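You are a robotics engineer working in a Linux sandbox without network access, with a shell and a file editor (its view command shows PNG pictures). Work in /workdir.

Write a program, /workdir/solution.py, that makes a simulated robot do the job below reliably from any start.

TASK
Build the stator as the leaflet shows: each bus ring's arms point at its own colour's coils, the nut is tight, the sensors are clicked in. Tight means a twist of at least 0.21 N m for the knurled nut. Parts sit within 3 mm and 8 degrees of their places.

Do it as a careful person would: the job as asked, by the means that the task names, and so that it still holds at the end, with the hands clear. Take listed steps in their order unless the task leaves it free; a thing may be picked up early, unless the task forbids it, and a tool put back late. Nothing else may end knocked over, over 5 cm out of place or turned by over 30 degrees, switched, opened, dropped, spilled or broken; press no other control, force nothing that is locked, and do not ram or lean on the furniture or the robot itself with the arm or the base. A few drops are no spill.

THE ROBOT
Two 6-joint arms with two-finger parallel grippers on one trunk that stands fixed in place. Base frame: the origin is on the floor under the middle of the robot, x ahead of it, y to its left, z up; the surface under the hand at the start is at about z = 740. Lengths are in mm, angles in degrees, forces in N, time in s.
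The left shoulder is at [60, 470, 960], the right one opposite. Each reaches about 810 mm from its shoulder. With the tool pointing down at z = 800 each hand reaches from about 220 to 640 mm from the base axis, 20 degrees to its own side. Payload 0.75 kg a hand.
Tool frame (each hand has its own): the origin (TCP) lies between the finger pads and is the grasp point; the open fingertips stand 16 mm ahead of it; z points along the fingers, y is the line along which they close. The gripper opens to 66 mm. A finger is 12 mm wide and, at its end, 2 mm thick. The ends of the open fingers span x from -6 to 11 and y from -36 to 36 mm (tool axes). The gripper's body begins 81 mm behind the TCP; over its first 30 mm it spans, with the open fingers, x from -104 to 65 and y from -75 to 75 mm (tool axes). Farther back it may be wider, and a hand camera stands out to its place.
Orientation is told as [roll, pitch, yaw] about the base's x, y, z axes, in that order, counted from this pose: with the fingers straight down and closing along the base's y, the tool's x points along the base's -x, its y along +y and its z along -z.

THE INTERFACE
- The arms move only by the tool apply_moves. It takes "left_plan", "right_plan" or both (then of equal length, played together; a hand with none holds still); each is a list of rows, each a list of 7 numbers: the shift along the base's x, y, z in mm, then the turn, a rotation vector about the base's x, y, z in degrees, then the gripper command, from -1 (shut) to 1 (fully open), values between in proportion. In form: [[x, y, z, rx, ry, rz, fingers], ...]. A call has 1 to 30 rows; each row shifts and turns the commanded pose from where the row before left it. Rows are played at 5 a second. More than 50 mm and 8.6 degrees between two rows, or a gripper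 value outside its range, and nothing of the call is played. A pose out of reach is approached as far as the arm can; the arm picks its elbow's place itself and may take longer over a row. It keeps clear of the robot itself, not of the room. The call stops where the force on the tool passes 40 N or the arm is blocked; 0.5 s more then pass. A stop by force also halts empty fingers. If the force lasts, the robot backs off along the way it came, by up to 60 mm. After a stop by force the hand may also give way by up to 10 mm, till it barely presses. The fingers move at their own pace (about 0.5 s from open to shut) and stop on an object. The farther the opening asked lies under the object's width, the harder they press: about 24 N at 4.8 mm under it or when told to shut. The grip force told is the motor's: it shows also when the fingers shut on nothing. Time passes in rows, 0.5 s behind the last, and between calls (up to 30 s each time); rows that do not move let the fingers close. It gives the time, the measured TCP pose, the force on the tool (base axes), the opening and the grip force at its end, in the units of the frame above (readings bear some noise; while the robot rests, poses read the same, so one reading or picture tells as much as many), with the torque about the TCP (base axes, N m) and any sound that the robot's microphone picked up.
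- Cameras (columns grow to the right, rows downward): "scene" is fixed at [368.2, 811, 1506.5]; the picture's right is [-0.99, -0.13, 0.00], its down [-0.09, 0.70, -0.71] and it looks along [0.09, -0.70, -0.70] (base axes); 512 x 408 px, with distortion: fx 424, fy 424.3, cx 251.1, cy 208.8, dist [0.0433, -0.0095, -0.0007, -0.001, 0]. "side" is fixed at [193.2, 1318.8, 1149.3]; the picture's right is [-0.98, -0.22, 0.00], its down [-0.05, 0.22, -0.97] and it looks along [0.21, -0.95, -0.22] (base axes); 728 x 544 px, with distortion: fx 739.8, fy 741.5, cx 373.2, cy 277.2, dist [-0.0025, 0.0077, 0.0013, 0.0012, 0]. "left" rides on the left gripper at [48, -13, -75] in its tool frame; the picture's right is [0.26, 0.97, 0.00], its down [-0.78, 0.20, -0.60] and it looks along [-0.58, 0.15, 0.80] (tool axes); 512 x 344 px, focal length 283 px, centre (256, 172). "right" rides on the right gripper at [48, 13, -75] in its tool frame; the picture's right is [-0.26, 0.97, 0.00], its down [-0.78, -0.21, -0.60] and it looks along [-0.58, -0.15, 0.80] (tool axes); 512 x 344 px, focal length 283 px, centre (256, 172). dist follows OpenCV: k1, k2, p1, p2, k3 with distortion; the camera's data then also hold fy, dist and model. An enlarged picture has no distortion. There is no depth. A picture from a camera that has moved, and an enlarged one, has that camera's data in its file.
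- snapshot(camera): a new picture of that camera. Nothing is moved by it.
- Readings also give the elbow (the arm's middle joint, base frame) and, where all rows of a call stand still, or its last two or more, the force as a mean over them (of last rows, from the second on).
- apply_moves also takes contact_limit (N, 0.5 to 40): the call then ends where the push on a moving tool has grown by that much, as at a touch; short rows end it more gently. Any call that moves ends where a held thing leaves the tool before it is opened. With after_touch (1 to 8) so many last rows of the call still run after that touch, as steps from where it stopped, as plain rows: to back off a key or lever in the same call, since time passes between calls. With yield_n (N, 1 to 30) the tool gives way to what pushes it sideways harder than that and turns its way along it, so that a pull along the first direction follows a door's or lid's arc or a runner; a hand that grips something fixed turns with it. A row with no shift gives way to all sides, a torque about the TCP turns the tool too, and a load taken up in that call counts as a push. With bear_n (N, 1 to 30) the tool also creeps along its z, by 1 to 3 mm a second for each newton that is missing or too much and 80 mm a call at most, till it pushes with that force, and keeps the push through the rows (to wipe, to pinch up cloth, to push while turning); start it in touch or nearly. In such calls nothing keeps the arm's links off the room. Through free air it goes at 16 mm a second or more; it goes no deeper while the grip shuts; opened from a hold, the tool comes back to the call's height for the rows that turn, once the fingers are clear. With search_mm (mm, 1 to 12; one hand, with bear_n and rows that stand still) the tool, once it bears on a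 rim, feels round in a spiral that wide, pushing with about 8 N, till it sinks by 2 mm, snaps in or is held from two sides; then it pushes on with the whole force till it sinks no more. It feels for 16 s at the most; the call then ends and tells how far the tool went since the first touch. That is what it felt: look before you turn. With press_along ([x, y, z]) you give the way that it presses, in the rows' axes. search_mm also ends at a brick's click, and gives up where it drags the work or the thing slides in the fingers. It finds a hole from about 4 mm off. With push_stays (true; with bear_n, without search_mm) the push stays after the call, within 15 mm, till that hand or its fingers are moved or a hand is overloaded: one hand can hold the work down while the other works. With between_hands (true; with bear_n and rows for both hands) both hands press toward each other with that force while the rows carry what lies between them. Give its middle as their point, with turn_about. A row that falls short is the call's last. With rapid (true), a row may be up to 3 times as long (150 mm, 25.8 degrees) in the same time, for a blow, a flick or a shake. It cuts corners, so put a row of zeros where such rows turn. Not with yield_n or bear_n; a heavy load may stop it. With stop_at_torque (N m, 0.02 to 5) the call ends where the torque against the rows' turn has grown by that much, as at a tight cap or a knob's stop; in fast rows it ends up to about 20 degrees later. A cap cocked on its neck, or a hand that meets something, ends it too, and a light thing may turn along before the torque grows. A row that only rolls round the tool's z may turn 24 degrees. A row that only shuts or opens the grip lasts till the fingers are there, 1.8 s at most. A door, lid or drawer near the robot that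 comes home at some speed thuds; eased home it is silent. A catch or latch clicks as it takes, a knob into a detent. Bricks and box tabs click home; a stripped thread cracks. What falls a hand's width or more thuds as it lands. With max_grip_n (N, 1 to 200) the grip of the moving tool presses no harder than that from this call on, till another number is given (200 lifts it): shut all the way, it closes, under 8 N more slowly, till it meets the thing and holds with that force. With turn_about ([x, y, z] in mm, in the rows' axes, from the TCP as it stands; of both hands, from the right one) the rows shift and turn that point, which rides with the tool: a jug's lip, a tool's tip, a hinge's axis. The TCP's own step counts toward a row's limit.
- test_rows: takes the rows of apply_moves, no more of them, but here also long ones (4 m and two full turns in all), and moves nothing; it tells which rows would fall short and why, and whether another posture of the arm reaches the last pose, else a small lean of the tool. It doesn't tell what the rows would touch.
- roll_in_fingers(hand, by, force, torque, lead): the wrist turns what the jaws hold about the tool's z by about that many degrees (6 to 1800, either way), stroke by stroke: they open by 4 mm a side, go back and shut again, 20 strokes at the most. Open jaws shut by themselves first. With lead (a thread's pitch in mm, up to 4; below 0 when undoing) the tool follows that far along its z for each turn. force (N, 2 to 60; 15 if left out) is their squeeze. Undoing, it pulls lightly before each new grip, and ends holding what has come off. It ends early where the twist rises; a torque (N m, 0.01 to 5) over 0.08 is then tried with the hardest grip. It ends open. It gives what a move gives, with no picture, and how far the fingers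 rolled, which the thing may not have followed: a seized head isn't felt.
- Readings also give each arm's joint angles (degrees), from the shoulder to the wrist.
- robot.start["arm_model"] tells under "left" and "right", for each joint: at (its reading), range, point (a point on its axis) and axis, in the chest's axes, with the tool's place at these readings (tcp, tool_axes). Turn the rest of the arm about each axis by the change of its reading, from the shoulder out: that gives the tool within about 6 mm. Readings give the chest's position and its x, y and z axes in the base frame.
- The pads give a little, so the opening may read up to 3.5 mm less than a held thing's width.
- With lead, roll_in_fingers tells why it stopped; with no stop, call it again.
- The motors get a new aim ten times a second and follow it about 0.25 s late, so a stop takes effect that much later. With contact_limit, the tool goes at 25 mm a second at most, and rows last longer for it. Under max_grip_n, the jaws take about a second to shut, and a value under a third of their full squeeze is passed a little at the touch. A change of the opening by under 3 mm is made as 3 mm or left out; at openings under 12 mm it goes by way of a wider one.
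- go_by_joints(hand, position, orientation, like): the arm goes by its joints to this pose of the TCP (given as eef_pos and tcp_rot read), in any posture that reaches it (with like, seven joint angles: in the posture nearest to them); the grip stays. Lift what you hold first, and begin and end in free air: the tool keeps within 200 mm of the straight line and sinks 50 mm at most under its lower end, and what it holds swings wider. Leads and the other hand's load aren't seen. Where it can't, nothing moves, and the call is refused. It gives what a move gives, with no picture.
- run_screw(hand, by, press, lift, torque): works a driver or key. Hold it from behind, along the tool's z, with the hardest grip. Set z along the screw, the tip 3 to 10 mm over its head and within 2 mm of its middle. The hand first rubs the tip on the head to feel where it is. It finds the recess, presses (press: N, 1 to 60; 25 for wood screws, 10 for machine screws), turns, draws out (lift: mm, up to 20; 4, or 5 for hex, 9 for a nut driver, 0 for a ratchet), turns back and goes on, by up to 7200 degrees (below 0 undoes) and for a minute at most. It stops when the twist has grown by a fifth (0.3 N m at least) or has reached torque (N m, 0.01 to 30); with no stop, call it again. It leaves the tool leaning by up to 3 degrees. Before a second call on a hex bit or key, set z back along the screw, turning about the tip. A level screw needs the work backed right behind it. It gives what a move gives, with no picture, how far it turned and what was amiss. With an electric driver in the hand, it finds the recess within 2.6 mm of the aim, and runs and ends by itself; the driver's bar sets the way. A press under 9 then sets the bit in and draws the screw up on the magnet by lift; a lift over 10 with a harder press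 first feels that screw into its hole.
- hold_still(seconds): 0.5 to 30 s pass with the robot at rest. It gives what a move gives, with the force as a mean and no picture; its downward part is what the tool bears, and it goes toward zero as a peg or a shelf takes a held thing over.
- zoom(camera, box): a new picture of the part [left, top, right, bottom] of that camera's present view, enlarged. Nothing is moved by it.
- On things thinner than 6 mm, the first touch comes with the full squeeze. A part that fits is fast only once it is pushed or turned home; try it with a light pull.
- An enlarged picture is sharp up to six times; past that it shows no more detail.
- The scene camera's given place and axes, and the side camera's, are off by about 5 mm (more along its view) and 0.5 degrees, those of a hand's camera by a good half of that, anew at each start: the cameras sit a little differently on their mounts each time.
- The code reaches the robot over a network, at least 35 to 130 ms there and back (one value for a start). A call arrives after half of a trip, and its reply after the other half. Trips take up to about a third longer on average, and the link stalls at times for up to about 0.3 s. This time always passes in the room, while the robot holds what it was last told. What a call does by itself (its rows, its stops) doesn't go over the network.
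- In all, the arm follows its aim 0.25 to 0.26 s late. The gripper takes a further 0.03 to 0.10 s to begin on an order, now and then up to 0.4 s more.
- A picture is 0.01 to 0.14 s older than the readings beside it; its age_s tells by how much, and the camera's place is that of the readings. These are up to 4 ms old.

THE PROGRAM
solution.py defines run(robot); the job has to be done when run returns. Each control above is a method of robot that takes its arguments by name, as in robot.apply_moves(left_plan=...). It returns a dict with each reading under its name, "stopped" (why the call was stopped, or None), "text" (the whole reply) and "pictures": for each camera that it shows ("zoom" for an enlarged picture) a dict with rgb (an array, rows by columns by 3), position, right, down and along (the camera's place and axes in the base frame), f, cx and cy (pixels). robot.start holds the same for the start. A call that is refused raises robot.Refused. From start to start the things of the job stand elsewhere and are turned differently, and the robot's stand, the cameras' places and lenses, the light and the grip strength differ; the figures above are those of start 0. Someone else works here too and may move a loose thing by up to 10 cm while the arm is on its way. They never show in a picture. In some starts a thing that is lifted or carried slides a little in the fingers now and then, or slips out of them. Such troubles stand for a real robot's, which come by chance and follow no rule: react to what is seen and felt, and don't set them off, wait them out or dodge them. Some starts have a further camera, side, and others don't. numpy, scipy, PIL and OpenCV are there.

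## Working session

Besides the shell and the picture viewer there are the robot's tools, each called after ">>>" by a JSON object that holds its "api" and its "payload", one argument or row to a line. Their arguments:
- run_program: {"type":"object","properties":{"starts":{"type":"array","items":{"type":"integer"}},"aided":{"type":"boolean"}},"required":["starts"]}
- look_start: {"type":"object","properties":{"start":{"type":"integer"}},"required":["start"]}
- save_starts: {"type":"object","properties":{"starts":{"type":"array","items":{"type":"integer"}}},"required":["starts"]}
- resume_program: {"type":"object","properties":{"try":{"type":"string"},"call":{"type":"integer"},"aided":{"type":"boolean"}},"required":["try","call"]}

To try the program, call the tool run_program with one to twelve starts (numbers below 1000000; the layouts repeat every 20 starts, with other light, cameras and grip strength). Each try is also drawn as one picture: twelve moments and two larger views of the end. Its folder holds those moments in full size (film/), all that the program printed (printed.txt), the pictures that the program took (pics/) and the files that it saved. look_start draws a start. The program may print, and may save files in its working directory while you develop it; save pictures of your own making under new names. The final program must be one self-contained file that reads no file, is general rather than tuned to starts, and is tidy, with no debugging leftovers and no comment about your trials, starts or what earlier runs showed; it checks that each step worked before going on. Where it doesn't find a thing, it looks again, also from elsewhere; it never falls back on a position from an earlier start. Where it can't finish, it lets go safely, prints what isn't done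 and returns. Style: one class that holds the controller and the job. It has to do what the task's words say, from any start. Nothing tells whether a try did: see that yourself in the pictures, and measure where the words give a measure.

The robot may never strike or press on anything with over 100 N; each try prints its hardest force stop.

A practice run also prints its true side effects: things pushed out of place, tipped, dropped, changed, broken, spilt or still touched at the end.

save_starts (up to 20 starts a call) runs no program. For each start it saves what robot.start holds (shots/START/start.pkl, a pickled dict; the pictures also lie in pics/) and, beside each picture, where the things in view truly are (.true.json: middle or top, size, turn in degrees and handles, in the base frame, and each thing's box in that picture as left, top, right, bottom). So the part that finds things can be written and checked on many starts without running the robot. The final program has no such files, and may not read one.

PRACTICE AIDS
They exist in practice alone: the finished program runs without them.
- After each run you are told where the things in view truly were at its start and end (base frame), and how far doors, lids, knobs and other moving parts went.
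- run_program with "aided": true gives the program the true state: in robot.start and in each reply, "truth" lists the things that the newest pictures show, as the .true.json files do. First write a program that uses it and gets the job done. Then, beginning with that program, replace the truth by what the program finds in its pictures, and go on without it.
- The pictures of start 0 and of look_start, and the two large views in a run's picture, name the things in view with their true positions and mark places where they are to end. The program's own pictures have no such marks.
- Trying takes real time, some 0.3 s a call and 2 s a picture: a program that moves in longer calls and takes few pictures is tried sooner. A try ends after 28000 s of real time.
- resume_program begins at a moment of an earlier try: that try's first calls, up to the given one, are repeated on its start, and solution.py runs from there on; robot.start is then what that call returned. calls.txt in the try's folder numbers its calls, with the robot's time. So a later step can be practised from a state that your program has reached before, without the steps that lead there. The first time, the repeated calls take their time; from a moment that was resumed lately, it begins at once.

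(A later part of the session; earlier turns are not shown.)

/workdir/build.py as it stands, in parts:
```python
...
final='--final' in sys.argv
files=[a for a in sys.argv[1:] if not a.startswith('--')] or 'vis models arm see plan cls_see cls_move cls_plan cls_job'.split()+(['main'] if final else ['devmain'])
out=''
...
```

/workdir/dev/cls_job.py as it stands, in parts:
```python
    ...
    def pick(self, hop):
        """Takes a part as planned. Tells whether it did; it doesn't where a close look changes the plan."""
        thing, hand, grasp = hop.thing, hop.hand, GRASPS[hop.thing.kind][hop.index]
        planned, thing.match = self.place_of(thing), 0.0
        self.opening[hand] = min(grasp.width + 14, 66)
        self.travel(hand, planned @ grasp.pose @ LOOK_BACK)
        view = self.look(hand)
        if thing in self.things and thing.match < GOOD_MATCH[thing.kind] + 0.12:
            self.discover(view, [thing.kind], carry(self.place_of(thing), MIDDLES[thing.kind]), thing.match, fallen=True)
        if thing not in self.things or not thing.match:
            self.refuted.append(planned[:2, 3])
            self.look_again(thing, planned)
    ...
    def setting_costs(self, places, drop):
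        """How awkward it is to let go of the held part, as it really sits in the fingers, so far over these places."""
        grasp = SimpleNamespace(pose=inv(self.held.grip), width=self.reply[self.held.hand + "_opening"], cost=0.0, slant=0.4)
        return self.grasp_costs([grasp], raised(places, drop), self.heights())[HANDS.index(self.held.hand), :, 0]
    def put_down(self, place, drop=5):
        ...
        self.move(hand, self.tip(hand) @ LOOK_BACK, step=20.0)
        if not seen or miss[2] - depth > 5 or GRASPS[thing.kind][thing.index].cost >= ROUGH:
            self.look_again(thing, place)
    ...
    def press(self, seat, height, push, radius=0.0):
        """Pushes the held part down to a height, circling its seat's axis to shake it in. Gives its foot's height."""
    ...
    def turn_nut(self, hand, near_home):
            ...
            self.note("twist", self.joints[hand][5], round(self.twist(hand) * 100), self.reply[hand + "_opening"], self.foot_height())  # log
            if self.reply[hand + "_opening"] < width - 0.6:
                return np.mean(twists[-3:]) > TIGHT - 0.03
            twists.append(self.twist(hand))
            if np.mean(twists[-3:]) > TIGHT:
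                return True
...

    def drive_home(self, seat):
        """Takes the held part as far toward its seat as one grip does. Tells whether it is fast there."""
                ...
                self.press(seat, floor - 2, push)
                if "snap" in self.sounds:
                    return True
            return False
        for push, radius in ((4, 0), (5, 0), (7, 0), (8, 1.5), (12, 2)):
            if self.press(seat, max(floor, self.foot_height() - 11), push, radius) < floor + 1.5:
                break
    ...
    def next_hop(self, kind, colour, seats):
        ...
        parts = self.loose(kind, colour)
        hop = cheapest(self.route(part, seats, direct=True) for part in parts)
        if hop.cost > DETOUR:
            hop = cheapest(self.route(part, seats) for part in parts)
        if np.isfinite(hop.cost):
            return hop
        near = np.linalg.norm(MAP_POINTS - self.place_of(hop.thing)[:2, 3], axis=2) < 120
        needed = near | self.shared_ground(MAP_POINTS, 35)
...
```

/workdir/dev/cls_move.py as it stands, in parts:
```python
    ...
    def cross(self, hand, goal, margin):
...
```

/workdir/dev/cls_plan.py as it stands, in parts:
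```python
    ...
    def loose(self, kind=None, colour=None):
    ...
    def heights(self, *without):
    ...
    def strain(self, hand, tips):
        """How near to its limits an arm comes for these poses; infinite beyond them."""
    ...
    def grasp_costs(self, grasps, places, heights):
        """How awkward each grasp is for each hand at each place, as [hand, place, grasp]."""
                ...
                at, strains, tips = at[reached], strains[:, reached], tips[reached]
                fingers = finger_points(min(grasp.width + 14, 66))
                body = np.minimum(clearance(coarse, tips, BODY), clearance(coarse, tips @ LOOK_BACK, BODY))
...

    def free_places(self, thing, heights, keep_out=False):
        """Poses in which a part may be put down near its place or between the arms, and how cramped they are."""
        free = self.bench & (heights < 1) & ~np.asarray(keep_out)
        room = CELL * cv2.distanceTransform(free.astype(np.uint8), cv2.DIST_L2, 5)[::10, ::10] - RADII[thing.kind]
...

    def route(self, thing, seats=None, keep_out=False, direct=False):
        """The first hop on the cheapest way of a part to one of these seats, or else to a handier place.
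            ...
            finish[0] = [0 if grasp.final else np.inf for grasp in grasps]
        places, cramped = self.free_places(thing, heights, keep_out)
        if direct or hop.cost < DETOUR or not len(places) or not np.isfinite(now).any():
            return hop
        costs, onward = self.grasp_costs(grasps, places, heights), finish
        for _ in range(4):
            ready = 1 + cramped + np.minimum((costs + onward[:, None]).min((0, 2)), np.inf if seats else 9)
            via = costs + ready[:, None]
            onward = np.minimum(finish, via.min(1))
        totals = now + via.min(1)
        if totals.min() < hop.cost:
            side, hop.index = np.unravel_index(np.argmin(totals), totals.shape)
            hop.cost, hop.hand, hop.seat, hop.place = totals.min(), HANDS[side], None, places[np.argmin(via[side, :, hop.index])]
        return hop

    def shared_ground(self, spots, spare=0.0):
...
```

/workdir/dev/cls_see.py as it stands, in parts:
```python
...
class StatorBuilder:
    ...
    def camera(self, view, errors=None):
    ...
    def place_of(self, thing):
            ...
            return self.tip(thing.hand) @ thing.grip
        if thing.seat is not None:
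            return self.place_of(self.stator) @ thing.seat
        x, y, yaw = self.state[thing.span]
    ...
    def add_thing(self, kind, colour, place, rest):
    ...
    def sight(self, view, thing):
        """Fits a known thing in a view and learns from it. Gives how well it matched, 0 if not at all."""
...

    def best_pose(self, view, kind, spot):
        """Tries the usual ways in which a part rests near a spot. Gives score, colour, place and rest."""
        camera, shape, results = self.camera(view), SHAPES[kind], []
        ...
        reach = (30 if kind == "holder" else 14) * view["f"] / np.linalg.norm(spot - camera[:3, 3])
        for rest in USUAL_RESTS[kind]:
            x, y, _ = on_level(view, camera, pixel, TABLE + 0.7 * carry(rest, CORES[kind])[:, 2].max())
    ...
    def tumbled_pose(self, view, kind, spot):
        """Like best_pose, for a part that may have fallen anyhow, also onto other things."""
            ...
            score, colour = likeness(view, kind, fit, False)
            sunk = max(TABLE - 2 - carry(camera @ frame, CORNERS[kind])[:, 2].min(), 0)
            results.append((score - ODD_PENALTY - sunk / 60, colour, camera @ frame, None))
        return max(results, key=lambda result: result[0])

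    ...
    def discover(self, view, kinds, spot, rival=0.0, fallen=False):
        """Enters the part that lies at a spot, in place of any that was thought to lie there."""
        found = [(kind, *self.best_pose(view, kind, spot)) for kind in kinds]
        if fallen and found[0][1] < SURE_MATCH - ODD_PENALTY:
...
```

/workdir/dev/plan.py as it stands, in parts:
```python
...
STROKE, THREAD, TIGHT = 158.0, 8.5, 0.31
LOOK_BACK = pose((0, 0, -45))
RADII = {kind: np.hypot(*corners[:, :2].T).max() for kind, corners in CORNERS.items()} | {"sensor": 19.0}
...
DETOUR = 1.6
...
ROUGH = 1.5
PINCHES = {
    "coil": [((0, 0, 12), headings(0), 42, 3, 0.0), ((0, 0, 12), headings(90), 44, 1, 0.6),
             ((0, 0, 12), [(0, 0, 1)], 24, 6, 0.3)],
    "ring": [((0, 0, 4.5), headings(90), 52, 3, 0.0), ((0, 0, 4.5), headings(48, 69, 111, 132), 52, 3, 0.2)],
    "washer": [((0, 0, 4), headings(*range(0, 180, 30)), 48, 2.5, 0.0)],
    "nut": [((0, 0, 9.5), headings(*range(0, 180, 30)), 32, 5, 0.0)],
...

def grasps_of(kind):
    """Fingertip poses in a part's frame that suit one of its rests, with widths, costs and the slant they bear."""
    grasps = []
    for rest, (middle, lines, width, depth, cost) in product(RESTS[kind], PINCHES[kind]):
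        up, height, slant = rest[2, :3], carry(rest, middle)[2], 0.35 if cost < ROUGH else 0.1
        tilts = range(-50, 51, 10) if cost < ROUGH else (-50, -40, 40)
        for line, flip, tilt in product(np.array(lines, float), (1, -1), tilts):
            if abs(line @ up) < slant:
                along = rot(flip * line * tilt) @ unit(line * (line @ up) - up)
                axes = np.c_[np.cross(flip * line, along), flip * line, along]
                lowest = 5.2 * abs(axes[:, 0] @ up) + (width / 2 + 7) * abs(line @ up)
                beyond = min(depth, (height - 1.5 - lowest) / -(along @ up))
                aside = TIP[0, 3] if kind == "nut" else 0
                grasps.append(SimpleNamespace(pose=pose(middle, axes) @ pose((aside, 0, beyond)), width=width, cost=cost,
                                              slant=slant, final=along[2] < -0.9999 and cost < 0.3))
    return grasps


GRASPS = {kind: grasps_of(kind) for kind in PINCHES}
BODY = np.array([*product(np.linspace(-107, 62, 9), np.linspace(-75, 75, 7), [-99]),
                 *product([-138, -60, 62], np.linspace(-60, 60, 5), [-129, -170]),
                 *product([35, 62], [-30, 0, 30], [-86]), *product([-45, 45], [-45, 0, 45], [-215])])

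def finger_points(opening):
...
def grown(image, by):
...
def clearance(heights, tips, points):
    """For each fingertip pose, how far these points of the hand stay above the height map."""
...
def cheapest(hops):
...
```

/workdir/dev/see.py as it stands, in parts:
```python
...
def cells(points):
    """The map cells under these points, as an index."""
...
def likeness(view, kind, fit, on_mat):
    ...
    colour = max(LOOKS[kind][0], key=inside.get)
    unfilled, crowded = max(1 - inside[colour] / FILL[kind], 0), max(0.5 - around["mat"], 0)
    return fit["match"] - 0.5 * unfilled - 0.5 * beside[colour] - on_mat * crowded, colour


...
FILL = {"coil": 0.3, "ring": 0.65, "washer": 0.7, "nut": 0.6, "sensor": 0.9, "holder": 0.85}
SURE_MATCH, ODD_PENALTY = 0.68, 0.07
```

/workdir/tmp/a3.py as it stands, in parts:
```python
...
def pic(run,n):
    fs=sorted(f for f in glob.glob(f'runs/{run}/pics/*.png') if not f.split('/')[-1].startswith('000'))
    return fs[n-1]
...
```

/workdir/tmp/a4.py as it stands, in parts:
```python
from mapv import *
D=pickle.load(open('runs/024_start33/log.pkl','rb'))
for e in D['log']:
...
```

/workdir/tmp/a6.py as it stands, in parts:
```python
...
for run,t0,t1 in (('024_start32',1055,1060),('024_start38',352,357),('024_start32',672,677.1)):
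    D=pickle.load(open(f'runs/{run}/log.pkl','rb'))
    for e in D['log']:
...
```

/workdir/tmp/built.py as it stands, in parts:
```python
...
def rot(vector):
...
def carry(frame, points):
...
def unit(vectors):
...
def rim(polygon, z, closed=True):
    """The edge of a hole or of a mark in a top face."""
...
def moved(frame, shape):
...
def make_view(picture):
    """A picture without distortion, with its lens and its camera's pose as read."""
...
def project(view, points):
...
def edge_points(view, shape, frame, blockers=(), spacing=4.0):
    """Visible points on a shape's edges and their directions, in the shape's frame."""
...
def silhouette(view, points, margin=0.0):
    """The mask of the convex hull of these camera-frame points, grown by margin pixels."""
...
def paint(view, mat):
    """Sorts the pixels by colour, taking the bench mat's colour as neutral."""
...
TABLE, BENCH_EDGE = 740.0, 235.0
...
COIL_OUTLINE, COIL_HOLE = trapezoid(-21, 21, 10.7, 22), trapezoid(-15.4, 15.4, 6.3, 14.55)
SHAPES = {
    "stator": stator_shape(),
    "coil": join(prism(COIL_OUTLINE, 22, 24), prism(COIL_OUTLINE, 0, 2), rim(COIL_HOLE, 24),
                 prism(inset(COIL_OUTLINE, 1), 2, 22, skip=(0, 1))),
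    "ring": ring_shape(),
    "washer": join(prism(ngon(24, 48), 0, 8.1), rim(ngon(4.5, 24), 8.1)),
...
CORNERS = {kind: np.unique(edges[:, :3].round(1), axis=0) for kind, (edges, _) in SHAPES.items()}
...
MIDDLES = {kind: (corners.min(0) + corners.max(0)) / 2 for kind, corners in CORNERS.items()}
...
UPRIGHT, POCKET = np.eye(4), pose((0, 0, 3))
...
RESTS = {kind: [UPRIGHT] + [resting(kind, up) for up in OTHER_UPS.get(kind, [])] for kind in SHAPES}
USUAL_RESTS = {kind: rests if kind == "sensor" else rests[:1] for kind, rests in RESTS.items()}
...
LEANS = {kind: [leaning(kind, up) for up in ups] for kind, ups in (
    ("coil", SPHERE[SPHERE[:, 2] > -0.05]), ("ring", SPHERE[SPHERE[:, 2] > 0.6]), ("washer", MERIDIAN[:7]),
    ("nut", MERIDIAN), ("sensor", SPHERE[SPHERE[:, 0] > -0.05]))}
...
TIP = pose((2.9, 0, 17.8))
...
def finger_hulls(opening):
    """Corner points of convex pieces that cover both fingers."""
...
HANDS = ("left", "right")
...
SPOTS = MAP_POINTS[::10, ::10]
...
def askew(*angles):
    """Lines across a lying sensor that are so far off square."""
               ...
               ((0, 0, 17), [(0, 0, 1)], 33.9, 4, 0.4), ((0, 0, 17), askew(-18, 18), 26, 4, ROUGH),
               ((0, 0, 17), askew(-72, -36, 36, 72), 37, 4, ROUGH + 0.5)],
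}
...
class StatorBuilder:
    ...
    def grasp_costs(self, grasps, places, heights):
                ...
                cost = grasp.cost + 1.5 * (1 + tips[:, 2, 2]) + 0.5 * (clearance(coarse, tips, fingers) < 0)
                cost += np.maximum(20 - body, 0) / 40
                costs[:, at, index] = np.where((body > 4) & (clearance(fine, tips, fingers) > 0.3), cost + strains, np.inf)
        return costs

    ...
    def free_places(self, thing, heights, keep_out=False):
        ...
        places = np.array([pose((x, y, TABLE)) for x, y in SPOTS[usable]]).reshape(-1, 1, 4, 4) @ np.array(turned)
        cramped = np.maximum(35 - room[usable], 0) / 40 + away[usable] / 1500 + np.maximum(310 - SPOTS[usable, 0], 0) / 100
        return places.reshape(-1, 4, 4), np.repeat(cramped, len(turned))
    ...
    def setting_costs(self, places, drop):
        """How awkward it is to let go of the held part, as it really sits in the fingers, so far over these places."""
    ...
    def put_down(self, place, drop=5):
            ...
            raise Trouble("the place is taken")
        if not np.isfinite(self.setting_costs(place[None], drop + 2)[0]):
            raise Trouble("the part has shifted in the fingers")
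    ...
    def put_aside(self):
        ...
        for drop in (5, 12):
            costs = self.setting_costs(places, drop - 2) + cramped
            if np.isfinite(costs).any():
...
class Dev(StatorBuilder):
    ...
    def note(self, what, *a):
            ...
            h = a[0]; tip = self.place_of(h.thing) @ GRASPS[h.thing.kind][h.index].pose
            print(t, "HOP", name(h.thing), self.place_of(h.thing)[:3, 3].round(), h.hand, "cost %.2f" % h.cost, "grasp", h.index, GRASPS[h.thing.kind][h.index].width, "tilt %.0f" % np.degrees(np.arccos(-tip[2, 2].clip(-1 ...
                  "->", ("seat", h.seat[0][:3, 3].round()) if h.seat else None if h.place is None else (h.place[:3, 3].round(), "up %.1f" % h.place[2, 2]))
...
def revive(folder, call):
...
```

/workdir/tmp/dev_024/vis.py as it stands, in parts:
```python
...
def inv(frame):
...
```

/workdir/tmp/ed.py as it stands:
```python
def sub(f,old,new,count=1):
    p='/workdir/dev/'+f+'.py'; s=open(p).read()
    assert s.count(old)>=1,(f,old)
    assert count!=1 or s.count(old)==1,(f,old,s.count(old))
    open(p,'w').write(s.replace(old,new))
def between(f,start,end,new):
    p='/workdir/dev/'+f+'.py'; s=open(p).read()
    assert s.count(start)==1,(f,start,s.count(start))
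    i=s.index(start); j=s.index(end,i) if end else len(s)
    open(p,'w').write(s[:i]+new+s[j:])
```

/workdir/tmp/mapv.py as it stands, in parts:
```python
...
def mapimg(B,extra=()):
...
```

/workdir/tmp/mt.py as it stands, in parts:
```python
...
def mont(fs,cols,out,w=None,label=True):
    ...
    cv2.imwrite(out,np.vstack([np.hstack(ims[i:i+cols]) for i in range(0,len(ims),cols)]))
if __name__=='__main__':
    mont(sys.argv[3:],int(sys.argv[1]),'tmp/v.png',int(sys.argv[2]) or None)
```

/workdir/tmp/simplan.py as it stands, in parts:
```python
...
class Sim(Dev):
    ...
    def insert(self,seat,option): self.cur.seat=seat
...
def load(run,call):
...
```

```bash
cd /workdir && kill -- -$(cat /tmp/bash_jobs.1000/53c7f5a2e991/pid); cat > tmp/e3.py <<'E'
from ed import *
between('plan','def grasps_of','GRASPS =','''def grasps_of(kind):
    """Fingertip poses in a part's frame that suit one of its rests, with room to spare and for cramped places."""
    grasps = []
    for (spare, floor, extra), rest, pinch in product(((14, 1.5, 0), (8, 4.5, 0.9)), RESTS[kind], PINCHES[kind]):
        middle, lines, width, depth, cost = pinch
        up, height, rough = rest[2, :3], carry(rest, middle)[2], cost >= ROUGH
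        slant, tilts = (0.1, (-50, -40, 40)) if rough else (0.35, range(-50, 51, 10))
        for line, flip, tilt in product(np.array(lines, float), (1, -1), tilts):
            if abs(line @ up) < slant and not (rough and extra):
                along = rot(flip * line * tilt) @ unit(line * (line @ up) - up)
                axes = np.c_[np.cross(flip * line, along), flip * line, along]
                lowest = 5.2 * abs(axes[:, 0] @ up) + (width + spare) / 2 * abs(line @ up)
                beyond = min(depth, (height - floor - lowest) / -(along @ up))
                aside = TIP[0, 3] if kind == "nut" else 0
                grasps.append(SimpleNamespace(
                    pose=pose(middle, axes) @ pose((aside, 0, beyond)), width=width, opening=min(width + spare, 66),
                    cost=cost + extra, slant=slant, rough=rough, plain=not (rough or extra),
                    final=along[2] < -0.9999 and cost < 0.3 and height + beyond * (along @ up) < CORNERS[kind][:, 2].max() - 4))
    return grasps


''')
sub('plan','''final=along[2] < -0.9999 and cost < 0.3 and height + beyond * (along @ up) < CORNERS[kind][:, 2].max() - 4))''','''final=along[2] < -0.9999 and cost < 0.3))''')
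sub('cls_plan','finger_points(min(grasp.width + 14, 66))','finger_points(grasp.opening)')
sub('cls_job','self.opening[hand] = min(grasp.width + 14, 66)','self.opening[hand] = grasp.opening')
sub('cls_job','''width=self.reply[self.held.hand + "_opening"], cost=0.0, slant=0.4)''','''opening=self.reply[self.held.hand + "_opening"] + 14, cost=0, slant=0.4)''')
sub('cls_job','GRASPS[thing.kind][thing.index].cost >= ROUGH','GRASPS[thing.kind][thing.index].rough')
sub('cls_plan','''    def free_places(self, thing, heights, keep_out=False):''','''    def free_places(self, thing, heights):''')
sub('cls_plan','''(heights < 1) & ~np.asarray(keep_out)''','''(heights < 1)''')
sub('cls_plan','keep_out=False, direct','keep_out=None, direct')
sub('cls_plan','self.free_places(thing, heights, keep_out)','self.free_places(thing, heights)')
sub('cls_plan','''        costs, onward = self.grasp_costs(grasps, places, heights), finish
        for _ in range(4):
            ready = 1 + cramped + np.minimum((costs + onward[:, None]).min((0, 2)), np.inf if seats else 9)
            via = costs + ready[:, None]
            onward = np.minimum(finish, via.min(1))
        totals = now + via.min(1)
        if totals.min() < hop.cost:
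            side, hop.index = np.unravel_index(np.argmin(totals), totals.shape)
            hop.cost, hop.hand, hop.seat, hop.place = totals.min(), HANDS[side], None, places[np.argmin(via[side, :, hop.index])]
        return hop
''','''        useful = np.flatnonzero(np.isfinite(now).any(0) | [grasp.plain for grasp in grasps])
        costs, onward = self.grasp_costs([grasps[index] for index in useful], places, heights), finish[:, useful]
        for _ in range(4):
            ready = 1 + cramped + np.minimum((costs + onward[:, None]).min((0, 2)), np.inf if seats else 9)
            via = costs + ready[:, None]
            onward = np.minimum(onward, via.min(1))
        if keep_out is not None:
            via[:, grown(keep_out, RADII[thing.kind] + 10)[cells(places[:, :3, 3])] > 0] = np.inf
        totals = now[:, useful] + via.min(1)
        if totals.min() < hop.cost:
            side, best = np.unravel_index(np.argmin(totals), totals.shape)
            hop.cost, hop.hand, hop.index = totals.min(), HANDS[side], useful[best]
            hop.seat, hop.place = None, places[np.argmin(via[side, :, best])]
        return hop
''')
sub('cls_job','''        hop = cheapest(self.route(part, seats, direct=True) for part in parts)
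        if hop.cost > DETOUR:
            hop = cheapest(self.route(part, seats) for part in parts)
        if np.isfinite(hop.cost):
            return hop
''','''        parts.sort(key=lambda part: np.linalg.norm((self.place_of(part) - self.place_of(self.stator))[:2, 3]))
        hop = cheapest(self.route(part, seats, direct=True) for part in parts)
        for part in parts:
            if hop.cost > (DETOUR if hop.seat else 3 * DETOUR):
                hop = cheapest([hop, self.route(part, seats)])
        if np.isfinite(hop.cost):
            return hop
''')
sub('devmain','''"grasp", h.index, GRASPS[h.thing.kind][h.index].width,''','''"grasp", h.index, GRASPS[h.thing.kind][h.index].width, GRASPS[h.thing.kind][h.index].opening,''')
sub('devmain','''        if thing.seat is not None:
            thing.seat = next''','''        if np.ndim(thing.failures) and len(thing.failures) != len(GRASPS[thing.kind]):
            thing.failures = 0.0
        if thing.seat is not None:
            thing.seat = next''')
E
cd tmp && python3 e3.py && cd .. && python3 build.py --tmp && (OMP_NUM_THREADS=1 timeout 550 python3 tmp/simplan.py 13 8 2 4 0 3 5 > tmp/s1.txt 2>&1 & OMP_NUM_THREADS=1 timeout 550 python3 tmp/simplan.py 14 12 15 16 18 19 7 > tmp/s2.txt 2>&1; wait); cat tmp/s1.txt tmp/s2.txt | sed 's/|  sens l 0.0 w15 t0//g'
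```

```text
13 seated 18 hops 37 cpu 31  sens r 2.2 w15 t50 >460,60  |  sens l inf w15 t37 |  sens l inf w15 t37 |  sens l inf w15 t37 |  sens l inf w15 t37 |  sens l inf w15 t37 |  sens l inf w15 t37 |  sens l inf w15 t37 | TROUBLE there is no way to take the sensor
8 seated 20 hops 38 cpu 75 ycoil r 2.2 w42 t0 >420,-80 | DRAG 315,120 to [428. 132.] |  sens r 2.1 w15 t29 >360,-20  |  sens r 2.2 w15 t29 >360,-20  |  sens r 3.3 w15 t10 >640,-363 |  sens r 2.2 w15 t29 >360,-20 
2 seated 20 hops 32 cpu 63 DRAG 135,50 to [420. 193.] |  sens r 4.0 w33 t20 >500,-23 |  sens r 2.0 w15 t29 >440,40  |  sens r 2.0 w15 t29 >360,-20  |  sens r 2.1 w15 t29 >320,-40 
4 seated 20 hops 31 cpu 81  sens r 2.1 w15 t29 >460,60  |  sens r 3.0 w15 t0 >428,-174 |  sens r 2.0 w15 t29 >360,-20  |  sens r 4.0 w33 t10 >594,-208 |  sens r 2.1 w15 t29 >440,40 
0 seated 20 hops 36 cpu 60 DRAG 345,160 to [400. 102.] |  sens r 2.3 w15 t29 >320,-40  |  sens r 2.3 w15 t40 >320,-40  |  sens r 3.3 w15 t0 >654,-388 |  sens r 2.3 w15 t29 >320,-40 
3 seated 20 hops 31 cpu 48 DRAG 315,20 to [462. 164.] | rcoil r 2.4 w42 t40 >320,40 |  nut r 2.2 w32 t29 >420,20 |  sens r 2.1 w15 t30 >380,0  |  sens r 2.1 w15 t29 >340,-20  |  sens r 2.1 w15 t29 >340,-20 
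5 seated 20 hops 35 cpu 69 DRAG 165,150 to [375. 137.] |  sens r 3.1 w15 t0 >451,-294 |  sens r 2.1 w15 t29 >340,-40  |  sens r 3.2 w15 t0 >560,-356 |  sens r 2.2 w15 t29 >340,-40  |  sens r 2.2 w15 t30 >340,-40 
14 seated 20 hops 39 cpu 106 ycoil r 2.4 w42 t19 >320,-140 | bring l 3.1 w52 t19 >700,360 | DRAG 315,170 to [466. 174.] |  sens r 3.4 w15 t19 >548,-214 |  sens r 2.1 w15 t29 >400,0  |  sens r 2.2 w15 t29 >340,-40  |  sens r 2.2 w15 t29 >340,-40 
12 seated 20 hops 36 cpu 68 ycoil r 2.6 w42 t0 >400,-100 | DRAG 315,110 to [414. 114.] |  wash r 3.3 w48 t40 >500,-120 |  sens r 2.1 w15 t29 >360,-20  |  sens r 2.2 w15 t29 >320,-40  |  sens r 2.3 w15 t29 >360,-20 
15 seated 19 hops 35 cpu 40 rcoil r 3.2 w44 t29 >420,0 |  nut r 2.3 w32 t40 >400,0 |  sens r 2.1 w15 t29 >380,0  |  sens r 2.1 w15 t29 >320,-40  | TROUBLE no sensor is found
16 seated 20 hops 31 cpu 65  nut r 2.3 w32 t40 >460,60 |  sens l 2.2 w15 t50 >440,40  |  sens r 2.0 w15 t29 >380,0  |  sens r 3.1 w15 t0 >528,-234 |  sens r 2.1 w15 t29 >380,0 
18 seated 20 hops 33 cpu 87 DRAG 315,30 to [513. 249.] |  nut l 3.8 w32 t40 >480,-60 |  sens r 3.9 w33 t2 >488,-194 |  sens r 2.1 w15 t29 >360,-20  |  sens r 2.2 w15 t29 >360,-20  |  sens r 6.0 w33 t50 >480,-23 |  sens r 2.0 w15 t29 >440,40 
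19 seated 20 hops 36 cpu 68 DRAG 315,80 to [451. 154.] |  wash l 2.5 w48 t40 >400,0 |  sens r 3.1 w15 t0 >471,-274 |  sens r 2.1 w15 t29 >340,-20  |  sens r 2.4 w15 t40 >400,0  |  sens r 3.7 w15 t29 >620,-383 |  sens r 2.2 w15 t29 >380,0 
7 seated 19 hops 39 cpu 34 ycoil r 2.7 w42 t0 >320,-180 | DRAG 345,90 to [398. 100.] |  nut r 3.3 w32 t40 >640,-300 |  sens r 1.2 w15 t0 >340,-40  |  sens r 1.2 w15 t0 >340,-40  | TROUBLE no sensor is found
```

```bash
cd /workdir && cat > tmp/a9.py <<'E'
from simplan import *
best=pickle.load(open('tmp/layouts.pkl','rb'))
B=load(*best[13])
t=[t for t in B.loose('sensor',None) if B.place_of(t)[0,3]<600][0]; P=B.place_of(t); h=[x for x in B.things if x.kind=='holder'][0]
print(P[:3,3],P[2,:3],(inv(B.place_of(h))@P).round(2))
B.things=[x for x in B.things if x.kind in('sensor','holder','stator')]
H=B.heights(t); fine,coarse=grown(H,4),grown(H,14)
for i,g in enumerate(GRASPS['sensor']):
    tip=(P@g.pose)[None]
    if tip[0,2,2]<-0.45 and abs(tip[0,2,1])<g.slant:
        s=max(B.strain('right',tip)[0],B.strain('right',tip@LOOK_BACK)[0])
        if np.isfinite(s): print(i,g.width,g.opening,'tilt %.0f'%np.degrees(np.arccos(-tip[0,2,2])),'%.2f'%s,'body',clearance(coarse,tip,BODY),'fing',clearance(fine,tip,finger_points(g.opening)),clearance(grown(H,2),tip,finger_points(g.opening)))
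cv2.imwrite('tmp/v.png',mapimg(load(*best[14])))
E
python3 tmp/a9.py
```

```text
[577.7 -53.2 745. ] [-1.  0.  0.] [[  0.   -1.    0.   58.8]
 [  0.    0.    1.  -26.4]
 [ -1.    0.    0.    5. ]
 [  0.    0.    0.    1. ]]
0 15.8 29.8 tilt 38 0.00 body [14.9] fing [-14.4] [-14.4]
1 15.8 29.8 tilt 48 0.00 body [-13.] fing [-14.6] [-14.6]
2 15.8 29.8 tilt 58 0.00 body [-44.8] fing [-14.6] [-14.6]
19 15.8 29.8 tilt 58 0.00 body [-3.2] fing [-14.6] [-14.6]
20 15.8 29.8 tilt 48 0.00 body [14.7] fing [-14.6] [-14.6]
21 15.8 29.8 tilt 38 0.00 body [32.4] fing [-14.4] [-14.4]
51 15.8 29.8 tilt 20 0.39 body [59.7] fing [-12.5] [-12.5]
52 15.8 29.8 tilt 30 0.00 body [36.3] fing [-12.5] [-12.5]
53 15.8 29.8 tilt 40 0.00 body [11.9] fing [-12.5] [-12.5]
54 15.8 29.8 tilt 50 0.00 body [-17.3] fing [-12.5] [-12.5]
55 15.8 29.8 tilt 50 0.00 body [13.3] fing [-12.5] [-12.5]
56 15.8 29.8 tilt 40 0.00 body [30.9] fing [-12.5] [-12.5]
57 15.8 29.8 tilt 30 0.00 body [47.6] fing [-12.5] [-12.5]
58 15.8 29.8 tilt 20 0.74 body [62.9] fing [-12.5] [-12.5]
66 33.9 47.9 tilt 50 0.32 body [0.1] fing [-8.] [-8.]
67 33.9 47.9 tilt 40 0.40 body [17.7] fing [-7.1] [-7.1]
86 33.9 47.9 tilt 40 0.36 body [10.1] fing [-6.8] [-6.8]
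87 33.9 47.9 tilt 50 0.34 body [-18.6] fing [-7.7] [-7.7]
90 26 40 tilt 40 0.13 body [11.3] fing [-12.5] [-12.5]
91 26 40 tilt 50 0.27 body [13.2] fing [-12.5] [-12.5]
92 26 40 tilt 40 0.11 body [30.8] fing [-12.5] [-12.5]
102 37 51 tilt 40 0.00 body [10.3] fing [-2.1] [-0.3]
103 37 51 tilt 50 0.00 body [-0.9] fing [-4.6] [-0.3]
104 37 51 tilt 40 0.00 body [16.7] fing [-2.7] [-0.3]
155 33.9 47.9 tilt 50 0.44 body [-2.2] fing [-10.3] [-10.3]
156 33.9 47.9 tilt 40 0.48 body [16.1] fing [-8.7] [-8.7]
157 33.9 47.9 tilt 40 0.44 body [8.5] fing [-8.4] [-8.4]
158 33.9 47.9 tilt 50 0.47 body [-20.9] fing [-10.] [-10.]
204 15.8 23.8 tilt 38 0.00 body [14.9] fing [-14.4] [-14.4]
205 15.8 23.8 tilt 48 0.00 body [-13.] fing [-14.6] [-14.6]
206 15.8 23.8 tilt 58 0.00 body [-44.8] fing [-14.6] [-14.6]
223 15.8 23.8 tilt 58 0.00 body [-3.2] fing [-14.6] [-14.6]
224 15.8 23.8 tilt 48 0.00 body [14.7] fing [-14.6] [-14.6]
225 15.8 23.8 tilt 38 0.00 body [32.4] fing [-14.4] [-14.4]
255 15.8 23.8 tilt 20 0.27 body [62.7] fing [-9.5] [-9.5]
256 15.8 23.8 tilt 30 0.00 body [39.3] fing [-9.5] [-9.5]
257 15.8 23.8 tilt 40 0.00 body [14.9] fing [-9.5] [-9.5]
258 15.8 23.8 tilt 50 0.00 body [-14.3] fing [-9.5] [-9.5]
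259 15.8 23.8 tilt 50 0.00 body [16.3] fing [-9.5] [-9.5]
260 15.8 23.8 tilt 40 0.00 body [33.9] fing [-9.5] [-9.5]
261 15.8 23.8 tilt 30 0.00 body [50.6] fing [-9.5] [-9.5]
262 15.8 23.8 tilt 20 0.56 body [65.9] fing [-9.5] [-9.5]
270 33.9 41.9 tilt 50 0.19 body [3.] fing [-8.] [-8.]
271 33.9 41.9 tilt 40 0.27 body [20.6] fing [-8.] [-8.]
290 33.9 41.9 tilt 40 0.24 body [13.] fing [-8.] [-8.]
291 33.9 41.9 tilt 50 0.21 body [-15.7] fing [-8.] [-8.]
323 33.9 41.9 tilt 50 0.31 body [0.2] fing [-10.8] [-8.]
324 33.9 41.9 tilt 40 0.31 body [19.5] fing [-9.1] [-5.3]
325 33.9 41.9 tilt 40 0.28 body [12.] fing [-9.1] [-5.1]
326 33.9 41.9 tilt 50 0.34 body [-18.5] fing [-10.8] [-7.7]
```

View /workdir/tmp/v.png

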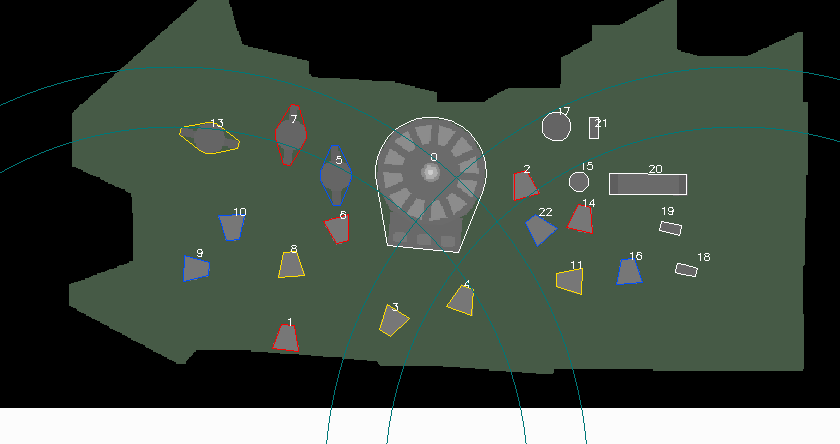

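```bash
cd /workdir && cat > tmp/e4.py <<'E'
from ed import *
sub('plan','''               ((0, 0, 17), askew(-72, -36, 36, 72), 37, 4, ROUGH + 0.5)],''','''               ((0, 0, 17), askew(-72, -36, 36, 72), 37, 4, ROUGH + 0.5), ((0, 0, 4), askew(0), 14, 2, ROUGH)],''')
sub('plan','''        slant, tilts = (0.1, (-50, -40, 40)) if rough else (0.35, range(-50, 51, 10))
        for line, flip, tilt in product(np.array(lines, float), (1, -1), tilts):
            if abs(line @ up) < slant and not (rough and extra):
''','''        slant = 0.1 if rough else 0.35
        for line, flip, tilt in product(np.array(lines, float), (1, -1), range(-50, 51, 10)):
            if abs(line @ up) < slant and not (rough and rest is UPRIGHT):
''')
sub('cls_plan','''                cost += np.maximum(20 - body, 0) / 40
                costs[:, at, index] = np.where((body > 4) & (clearance(fine, tips, fingers) > 0.3), cost + strains, np.inf)
''','''                brush = np.maximum(0.3 - clearance(fine, tips, fingers), 0)
                cost += np.maximum(20 - body, 0) / 40 + np.minimum(4 * brush, 2) + brush / 2
                costs[:, at, index] = np.where((body > 4) & (brush < 3.5), cost + strains, np.inf)
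''')
sub('cls_plan','''        useful = np.flatnonzero(np.isfinite(now).any(0) | [grasp.plain for grasp in grasps])
''','''        plain = np.array([grasp.plain for grasp in grasps])
        useful = np.union1d(np.flatnonzero(plain), np.argsort(np.where(plain, np.inf, now.min(0)))[:16])
''')
sub('cls_plan','''np.maximum(310 - SPOTS[usable, 0], 0) / 100''','''np.maximum(np.abs(SPOTS[usable, 0] - 460) - 150, 0) / 100''')
sub('cls_job','self.setting_costs(place[None], drop + 2)','self.setting_costs(place[None], drop)')
sub('cls_job','self.setting_costs(places, drop - 2)','self.setting_costs(places, drop - 3)')
E
cd tmp && python3 e4.py && cd .. && python3 build.py --tmp && python3 -c "
import sys; sys.path.insert(0,'tmp')
from built import *
print({k:(len(v),sum(g.plain for g in v)) for k,v in GRASPS.items()},{k:len(v) for k,v in LEANS.items()})" && OMP_NUM_THREADS=1 timeout 550 python3 tmp/simplan.py 13 17 | sed 's/|  sens l 0.0 w15 t0//g'; awk '$1>=373 && $1<=410' runs/024_start38/out.txt | grep -E "view|discover" | cut -c1-130 | head -8;  awk '$1>=704 && $1<=710' runs/024_start38/out.txt | cut -c1-130
```

```text
{'coil': (352, 176), 'ring': (220, 110), 'washer': (308, 154), 'nut': (572, 286), 'sensor': (880, 132)} {'coil': 58, 'ring': 22, 'washer': 7, 'nut': 13, 'sensor': 58}
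13 seated 19 hops 33 cpu 47  sens r 2.2 w15 t50 >460,60  |  sens r 9.8 w37 t30 >516,0 |  sens l 2.0 w15 t29 >460,60  | TROUBLE no sensor is found
17 seated 19 hops 35 cpu 55  sens r 2.1 w15 t29 >380,0  |  sens r 8.4 w37 t40 >614,-228 |  sens r 2.1 w15 t29 >440,40  | TROUBLE no sensor is found
 377.5     discover 48 coil [396. 609.] 0.35 blue [0.36, 1.0, 0.01, 0.94, 1.05]
 377.5   view 48 left tip [309.2 537.8 944.4] seen 2 missing [('coil', 'blue')]
 380.7     discover 49 coil [397. 607.] 0.41 blue [0.41, 1.0, 0.0, 0.97, 0.71]
 380.7   view 49 left tip [308.6 536.6 940.7] seen 4 missing [('coil', 'blue')]
 383.9     discover 50 coil [394. 608.] 0.38 blue [0.44, 0.88, 0.0, 0.98, 1.05]
 383.9   view 50 left tip [388.7 558.9 943.7] seen 1 missing [('coil', 'blue')]
 386.7     discover 51 coil [390. 614.] 0.35 blue [0.35, 1.0, 0.0, 0.95, 0.69]
 386.7     discover 51 holder [242. 289.] 0.38 dark [0.43, 0.91, 0.02, 0.73, 0.72]
 704.7     discover 109 coil [396. 611.] 0.42 blue [0.42, 1.0, 0.0, 1.0, 1.04]
 704.7   view 109 left tip [387.6 384.  940.1] seen 4 missing []
 704.7 HOP blue coil#28 [398. 617. 740.] left cost 0.00 grasp 5 42 tilt 0 -> ('seat', array([ 45., -45.,  14.]))
 709.0     sight 110 blue coil#28 0.36 218 [  1.1 -17.6  -1.   -0.4  -0.4  -1.6] 8
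 709.0   view 110 left tip [402.2 618.  795.4] seen 0 missing []
 709.0   TROUBLE no coil where one was seen
```

```bash
cd /workdir && cat > tmp/tum.py <<'E'
from mapv import *
import glob,json,time
from mt import mont
def picfile(run,n):
    return sorted((f for f in glob.glob(f'runs/{run}/pics/*.png') if not f.split('/')[-1].startswith('000')),key=lambda f:int(f.split('/')[-1].split('_')[0]))[n-1]
def getview(run,n,D=None):
    D=D or pickle.load(open(f'runs/{run}/log.pkl','rb'))
    e=[e for e in D['log'] if e['what']=='view' and e['n']==n][0]
    B=revive(run,min(D['moments']))
    f=picfile(run,n); j=json.load(open(f[:-3]+'json')); j['rgb']=np.ascontiguousarray(cv2.imread(f)[...,::-1]); v=make_view(j)
    v.update(hand=e['hand'],opening=e['opening'],seen=[],n=n,joints=B.joints[e['hand']])
    for hull in finger_hulls(v['opening']): v['free'][silhouette(v,carry(inv(e['mount']),hull),4)]=0
    v['paint']=paint(v,e['mat']); B.camera=lambda view,errors=None:e['camera']; B.reply={'clock':0}
    B.things=[];B.held=None
    for k,c,p,seen,seat,held in e['things']:
        if held: continue
        t=B.add_thing(k,c,p,None)
        if k=='stator': B.stator=t
        if seat: t.seat=inv(B.place_of(B.stator))@p
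    return B,v
def show(B,v,kind,places,k=4,half=55):
    cam=B.camera(v); c=project(v,carry(inv(cam)@places[0],MIDDLES[kind]))
    half=int(np.clip(42*v['f']/np.linalg.norm(places[0][:3,3]-cam[:3,3]),20,120)); k=150/half
    M=np.array([[k,0,150-k*c[0]],[0,k,150-k*c[1]]]); im=cv2.warpAffine(np.clip(v['rgb'][...,::-1]*1.3,0,255).astype(np.uint8),M,(300,300),flags=cv2.INTER_CUBIC)
    for pl in places:
        fr=inv(cam)@pl; p,a=edge_points(v,SHAPES[kind],fr,spacing=1.5)
        for u in project(v,carry(fr,p)): cv2.circle(im,tuple(np.round(M@np.r_[u,1]).astype(int).tolist()),0,(0,255,0),-1)
    return im
if __name__=='__main__':
    ims=[]
    for run,n,kind,spot in [('024_start38',48,'coil',(396,609)),('024_start38',50,'coil',(394,608)),('024_start38',109,'coil',(396,611)),('024_start38',110,'coil',(398,617)),
                       ('024_start33',101,'sensor',(550,-184)),('024_start33',102,'sensor',(548,-183)),('024_start33',101,'sensor',(561,-53)),('024_start33',90,'sensor',(637,-112))]:
        B,v=getview(run,n); spot=np.r_[spot,750.]
        t0=time.time(); a=B.best_pose(v,kind,spot); b=B.tumbled_pose(v,kind,spot)
        print(run,n,'usual %.2f tumbled %.2f'%(a[0],b[0]),b[1],carry(b[2],MIDDLES[kind]),'up',b[2][2,:3].round(2).tolist(),'low %.1f'%(carry(b[2],CORNERS[kind])[:,2].min()-TABLE),'%.1fs'%(time.time()-t0))
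        ims.append(show(B,v,kind,[b[2]]))
    mont(ims,4,'tmp/v.png')
E
python3 tmp/tum.py
```

```text
024_start38 48 usual 0.35 tumbled 0.51 blue [399.2 618.  750.8] up [0.23, 0.97, -0.03] low -6.2 3.4s
024_start38 50 usual 0.37 tumbled 0.57 blue [397.4 616.2 753.2] up [0.26, -0.97, 0.0] low -2.6 2.1s
024_start38 109 usual 0.42 tumbled 0.69 blue [397.7 615.3 755. ] up [0.26, 0.97, -0.04] low -1.3 2.7s
024_start38 110 usual -0.01 tumbled 0.44 blue [397.5 614.6 752.6] up [0.28, -0.96, -0.04] low -4.1 4.7s
024_start33 101 usual 0.42 tumbled 0.39 dark [ 549.8 -183.9  744.8] up [0.85, 0.01, -0.53] low -9.1 2.2s
024_start33 102 usual 0.33 tumbled 0.39 dark [ 547.1 -185.4  747.8] up [0.34, -0.93, 0.11] low -2.4 2.2s
024_start33 101 usual 0.29 tumbled 0.37 dark [549.1 -58.2 760.1] up [0.72, -0.34, 0.6] low 3.9 1.9s
024_start33 90 usual 0.78 tumbled 0.72 dark [ 621.3 -108.8  745.8] up [1.0, 0.0, 0.05] low -0.0 2.6s
```

View /workdir/tmp/v.png

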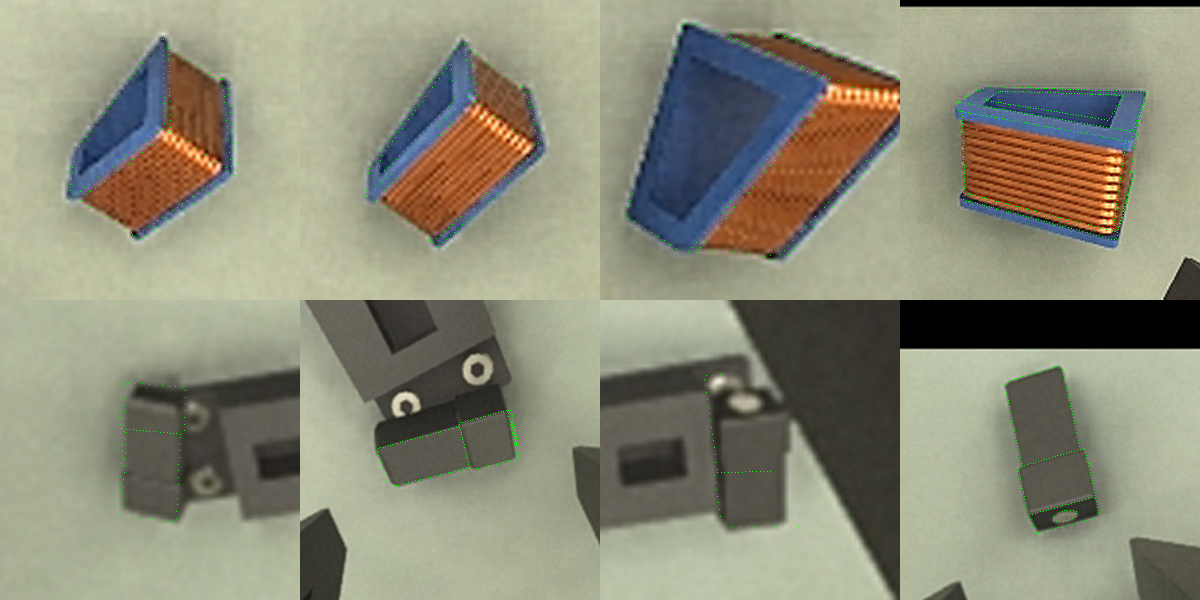

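```bash
cd /workdir && cat > tmp/e5.py <<'E'
from ed import *
sub('models','''rim(COIL_HOLE, 24),
''','''rim(COIL_HOLE, 24),
                 moved(pose(turn=(180, 0, 0)), rim(COIL_HOLE, 0)),
''')
sub('see','''    unfilled, crowded = max(1 - inside[colour] / FILL[kind], 0), max(0.5 - around["mat"], 0)
    return fit["match"] - 0.5 * unfilled - 0.5 * beside[colour] - on_mat * crowded, colour
''','''    filled = min((inside[colour] + 0.2 * (kind == "coil") * inside["copper"]) / FILL[kind], 1)
    return fit["match"] + 0.5 * (filled - 1) - 0.5 * beside[colour] - on_mat * max(0.5 - around["mat"], 0), colour
''')
sub('cls_see','''    def best_pose(self, view, kind, spot):
        """Tries the usual ways in which a part rests near a spot.''','''    def best_pose(self, view, kind, spot, rests):
        """Tries these ways for a part to rest on the bench near a spot.''')
sub('cls_see','for rest in USUAL_RESTS[kind]:','for rest in rests:')
sub('cls_see','''[(kind, *self.best_pose(view, kind, spot)) for kind in kinds]''','''[(kind, *self.best_pose(view, kind, spot, (RESTS if fallen else USUAL_RESTS)[kind])) for kind in kinds]''')
sub('cls_see','''            sunk = max(TABLE - 2 - carry(camera @ frame, CORNERS[kind])[:, 2].min(), 0)
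            results.append((score - ODD_PENALTY - sunk / 60, colour, camera @ frame, None))
''','''            sunk, sight = max(TABLE - carry(camera @ frame, CORNERS[kind])[:, 2].min(), 0), middle - camera[:3, 3]
            results.append((score - ODD_PENALTY - sunk / 100, colour, pose(sight * sunk / sight[2]) @ camera @ frame, None))
''')
# acceptance rules
sub('cls_job','''            if self.reply[hand + "_opening"] < width - 0.6:
                return np.mean(twists[-3:]) > TIGHT - 0.03
''','''            if self.reply[hand + "_opening"] < width - 0.6:
                self.held.drives += 1
                return np.mean(twists[-3:]) > TIGHT - min(0.02 + 0.01 * self.held.drives, 0.06)
''')
sub('cls_job','''                if "snap" in self.sounds:
                    return True
            return False
''','''                if "snap" in self.sounds:
                    return True
            self.held.drives += 1
            return self.held.drives > 1 and self.holds_fast(seat)
''')
sub('cls_job','''    def drive_home''','''    def holds_fast(self, seat):
        """Tries the held part with a light pull."""
        low = self.press(seat, seat[2, 3], 0)
        return self.press(seat, low, -3) < low + 1.5

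    def drive_home''')
E
cd tmp && python3 e5.py && cd .. && python3 build.py --tmp && sed -i 's/B.best_pose(v,kind,spot)/B.best_pose(v,kind,spot,RESTS[kind])/' tmp/tum.py && python3 tmp/tum.py; grep -h -A12 "grip .* sensor" runs/024_start23/out.txt | grep -E "press|EXTRA|seated" | cut -c1-150 | head -24
```

```text
024_start38 48 usual 0.60 tumbled 0.50 blue [396.9 615.6 756.9] up [0.23, -0.97, 0.03] low 0.0 2.4s
024_start38 50 usual 0.65 tumbled 0.57 blue [397.2 615.5 755.8] up [0.26, -0.97, 0.0] low 0.0 2.1s
024_start38 109 usual 0.42 tumbled 0.63 blue [397.6 614.1 756.2] up [0.26, -0.97, 0.03] low -0.0 2.2s
024_start38 110 usual 0.69 tumbled 0.43 blue [397.6 613.1 756.7] up [0.28, -0.96, -0.04] low 0.0 4.6s
024_start33 101 usual 0.42 tumbled 0.41 dark [ 543.4 -183.2  753.9] up [0.85, 0.01, -0.53] low -0.0 1.0s
024_start33 102 usual 0.33 tumbled 0.37 dark [ 547.4 -184.6  750.2] up [0.34, -0.93, 0.11] low 0.0 2.1s
024_start33 101 usual 0.29 tumbled 0.37 dark [549.1 -58.2 760.1] up [0.72, -0.34, 0.6] low 3.9 1.1s
024_start33 90 usual 0.78 tumbled 0.72 dark [ 621.3 -108.8  745.9] up [1.0, 0.0, 0.05] low 0.0 1.3s
 946.1     press 21.0 5 0 -0.0 [ 0.3  0.2 -0.  -0.1 -0.1  0.2] [-0.4, -0.2, 5.4]
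 948.6     press 21.0 5 1.5 -1.9 [ 0.2 -0.  -1.9  0.1  0.1  0.3] [-2.9, 4.1, 0.1]
 949.7     press 10.8 3 0.0 4.3 [ 0.9 -0.2  4.3  0.  -0.1  0. ] [-0.9, 0.4, 15.2]
 950.8   EXTRA {'heard': 'snap'}
 950.8     press 10.8 8 0.0 3.0 [ 0.9 -0.2  3.  -0.1 -0.2  0. ] [0.1, 0.6, 20.3]
 954.0     seated 92 sensor#13 0.60 72 [-0.1 -0.3  0.3 -0.5 -0.2 -0.1] 0.72
1010.7     press 21.0 5 0 -1.4 [-0.4  0.  -1.4 -0.1 -0.1 -0.1] [1.6, -2.6, 4.3]
1012.0   EXTRA {'heard': 'snap'}
1012.0     press 10.8 3 0.0 4.6 [ 0.1 -0.4  4.6 -0.1 -0.1  0.1] [-4.2, 4.9, 15.0]
1015.2     seated 97 sensor#14 0.62 72 [-0.2 -0.3  0.2 -0.3 -0.2  0.5] 0.73
1068.1     press 21.0 5 0 -3.2 [ 0.3  0.6 -3.2 -0.1 -0.2  0.1] [2.5, -3.8, 4.3]
1069.2     press 10.8 3 0.0 4.5 [ 0.9 -0.4  4.5 -0.  -0.1  0.2] [-8.9, 11.0, 15.8]
1070.2   EXTRA {'heard': 'snap'}
1070.2     press 10.8 8 0.0 3.5 [ 0.7 -0.2  3.5 -0.4 -0.1  0.2] [1.5, -2.0, 19.1]
1073.7     seated 102 sensor#20 0.60 72 [-0.1 -0.4  0.2 -0.2 -0.2 -0.6] 0.74
END seated 20 pics 102 cpu 120
```

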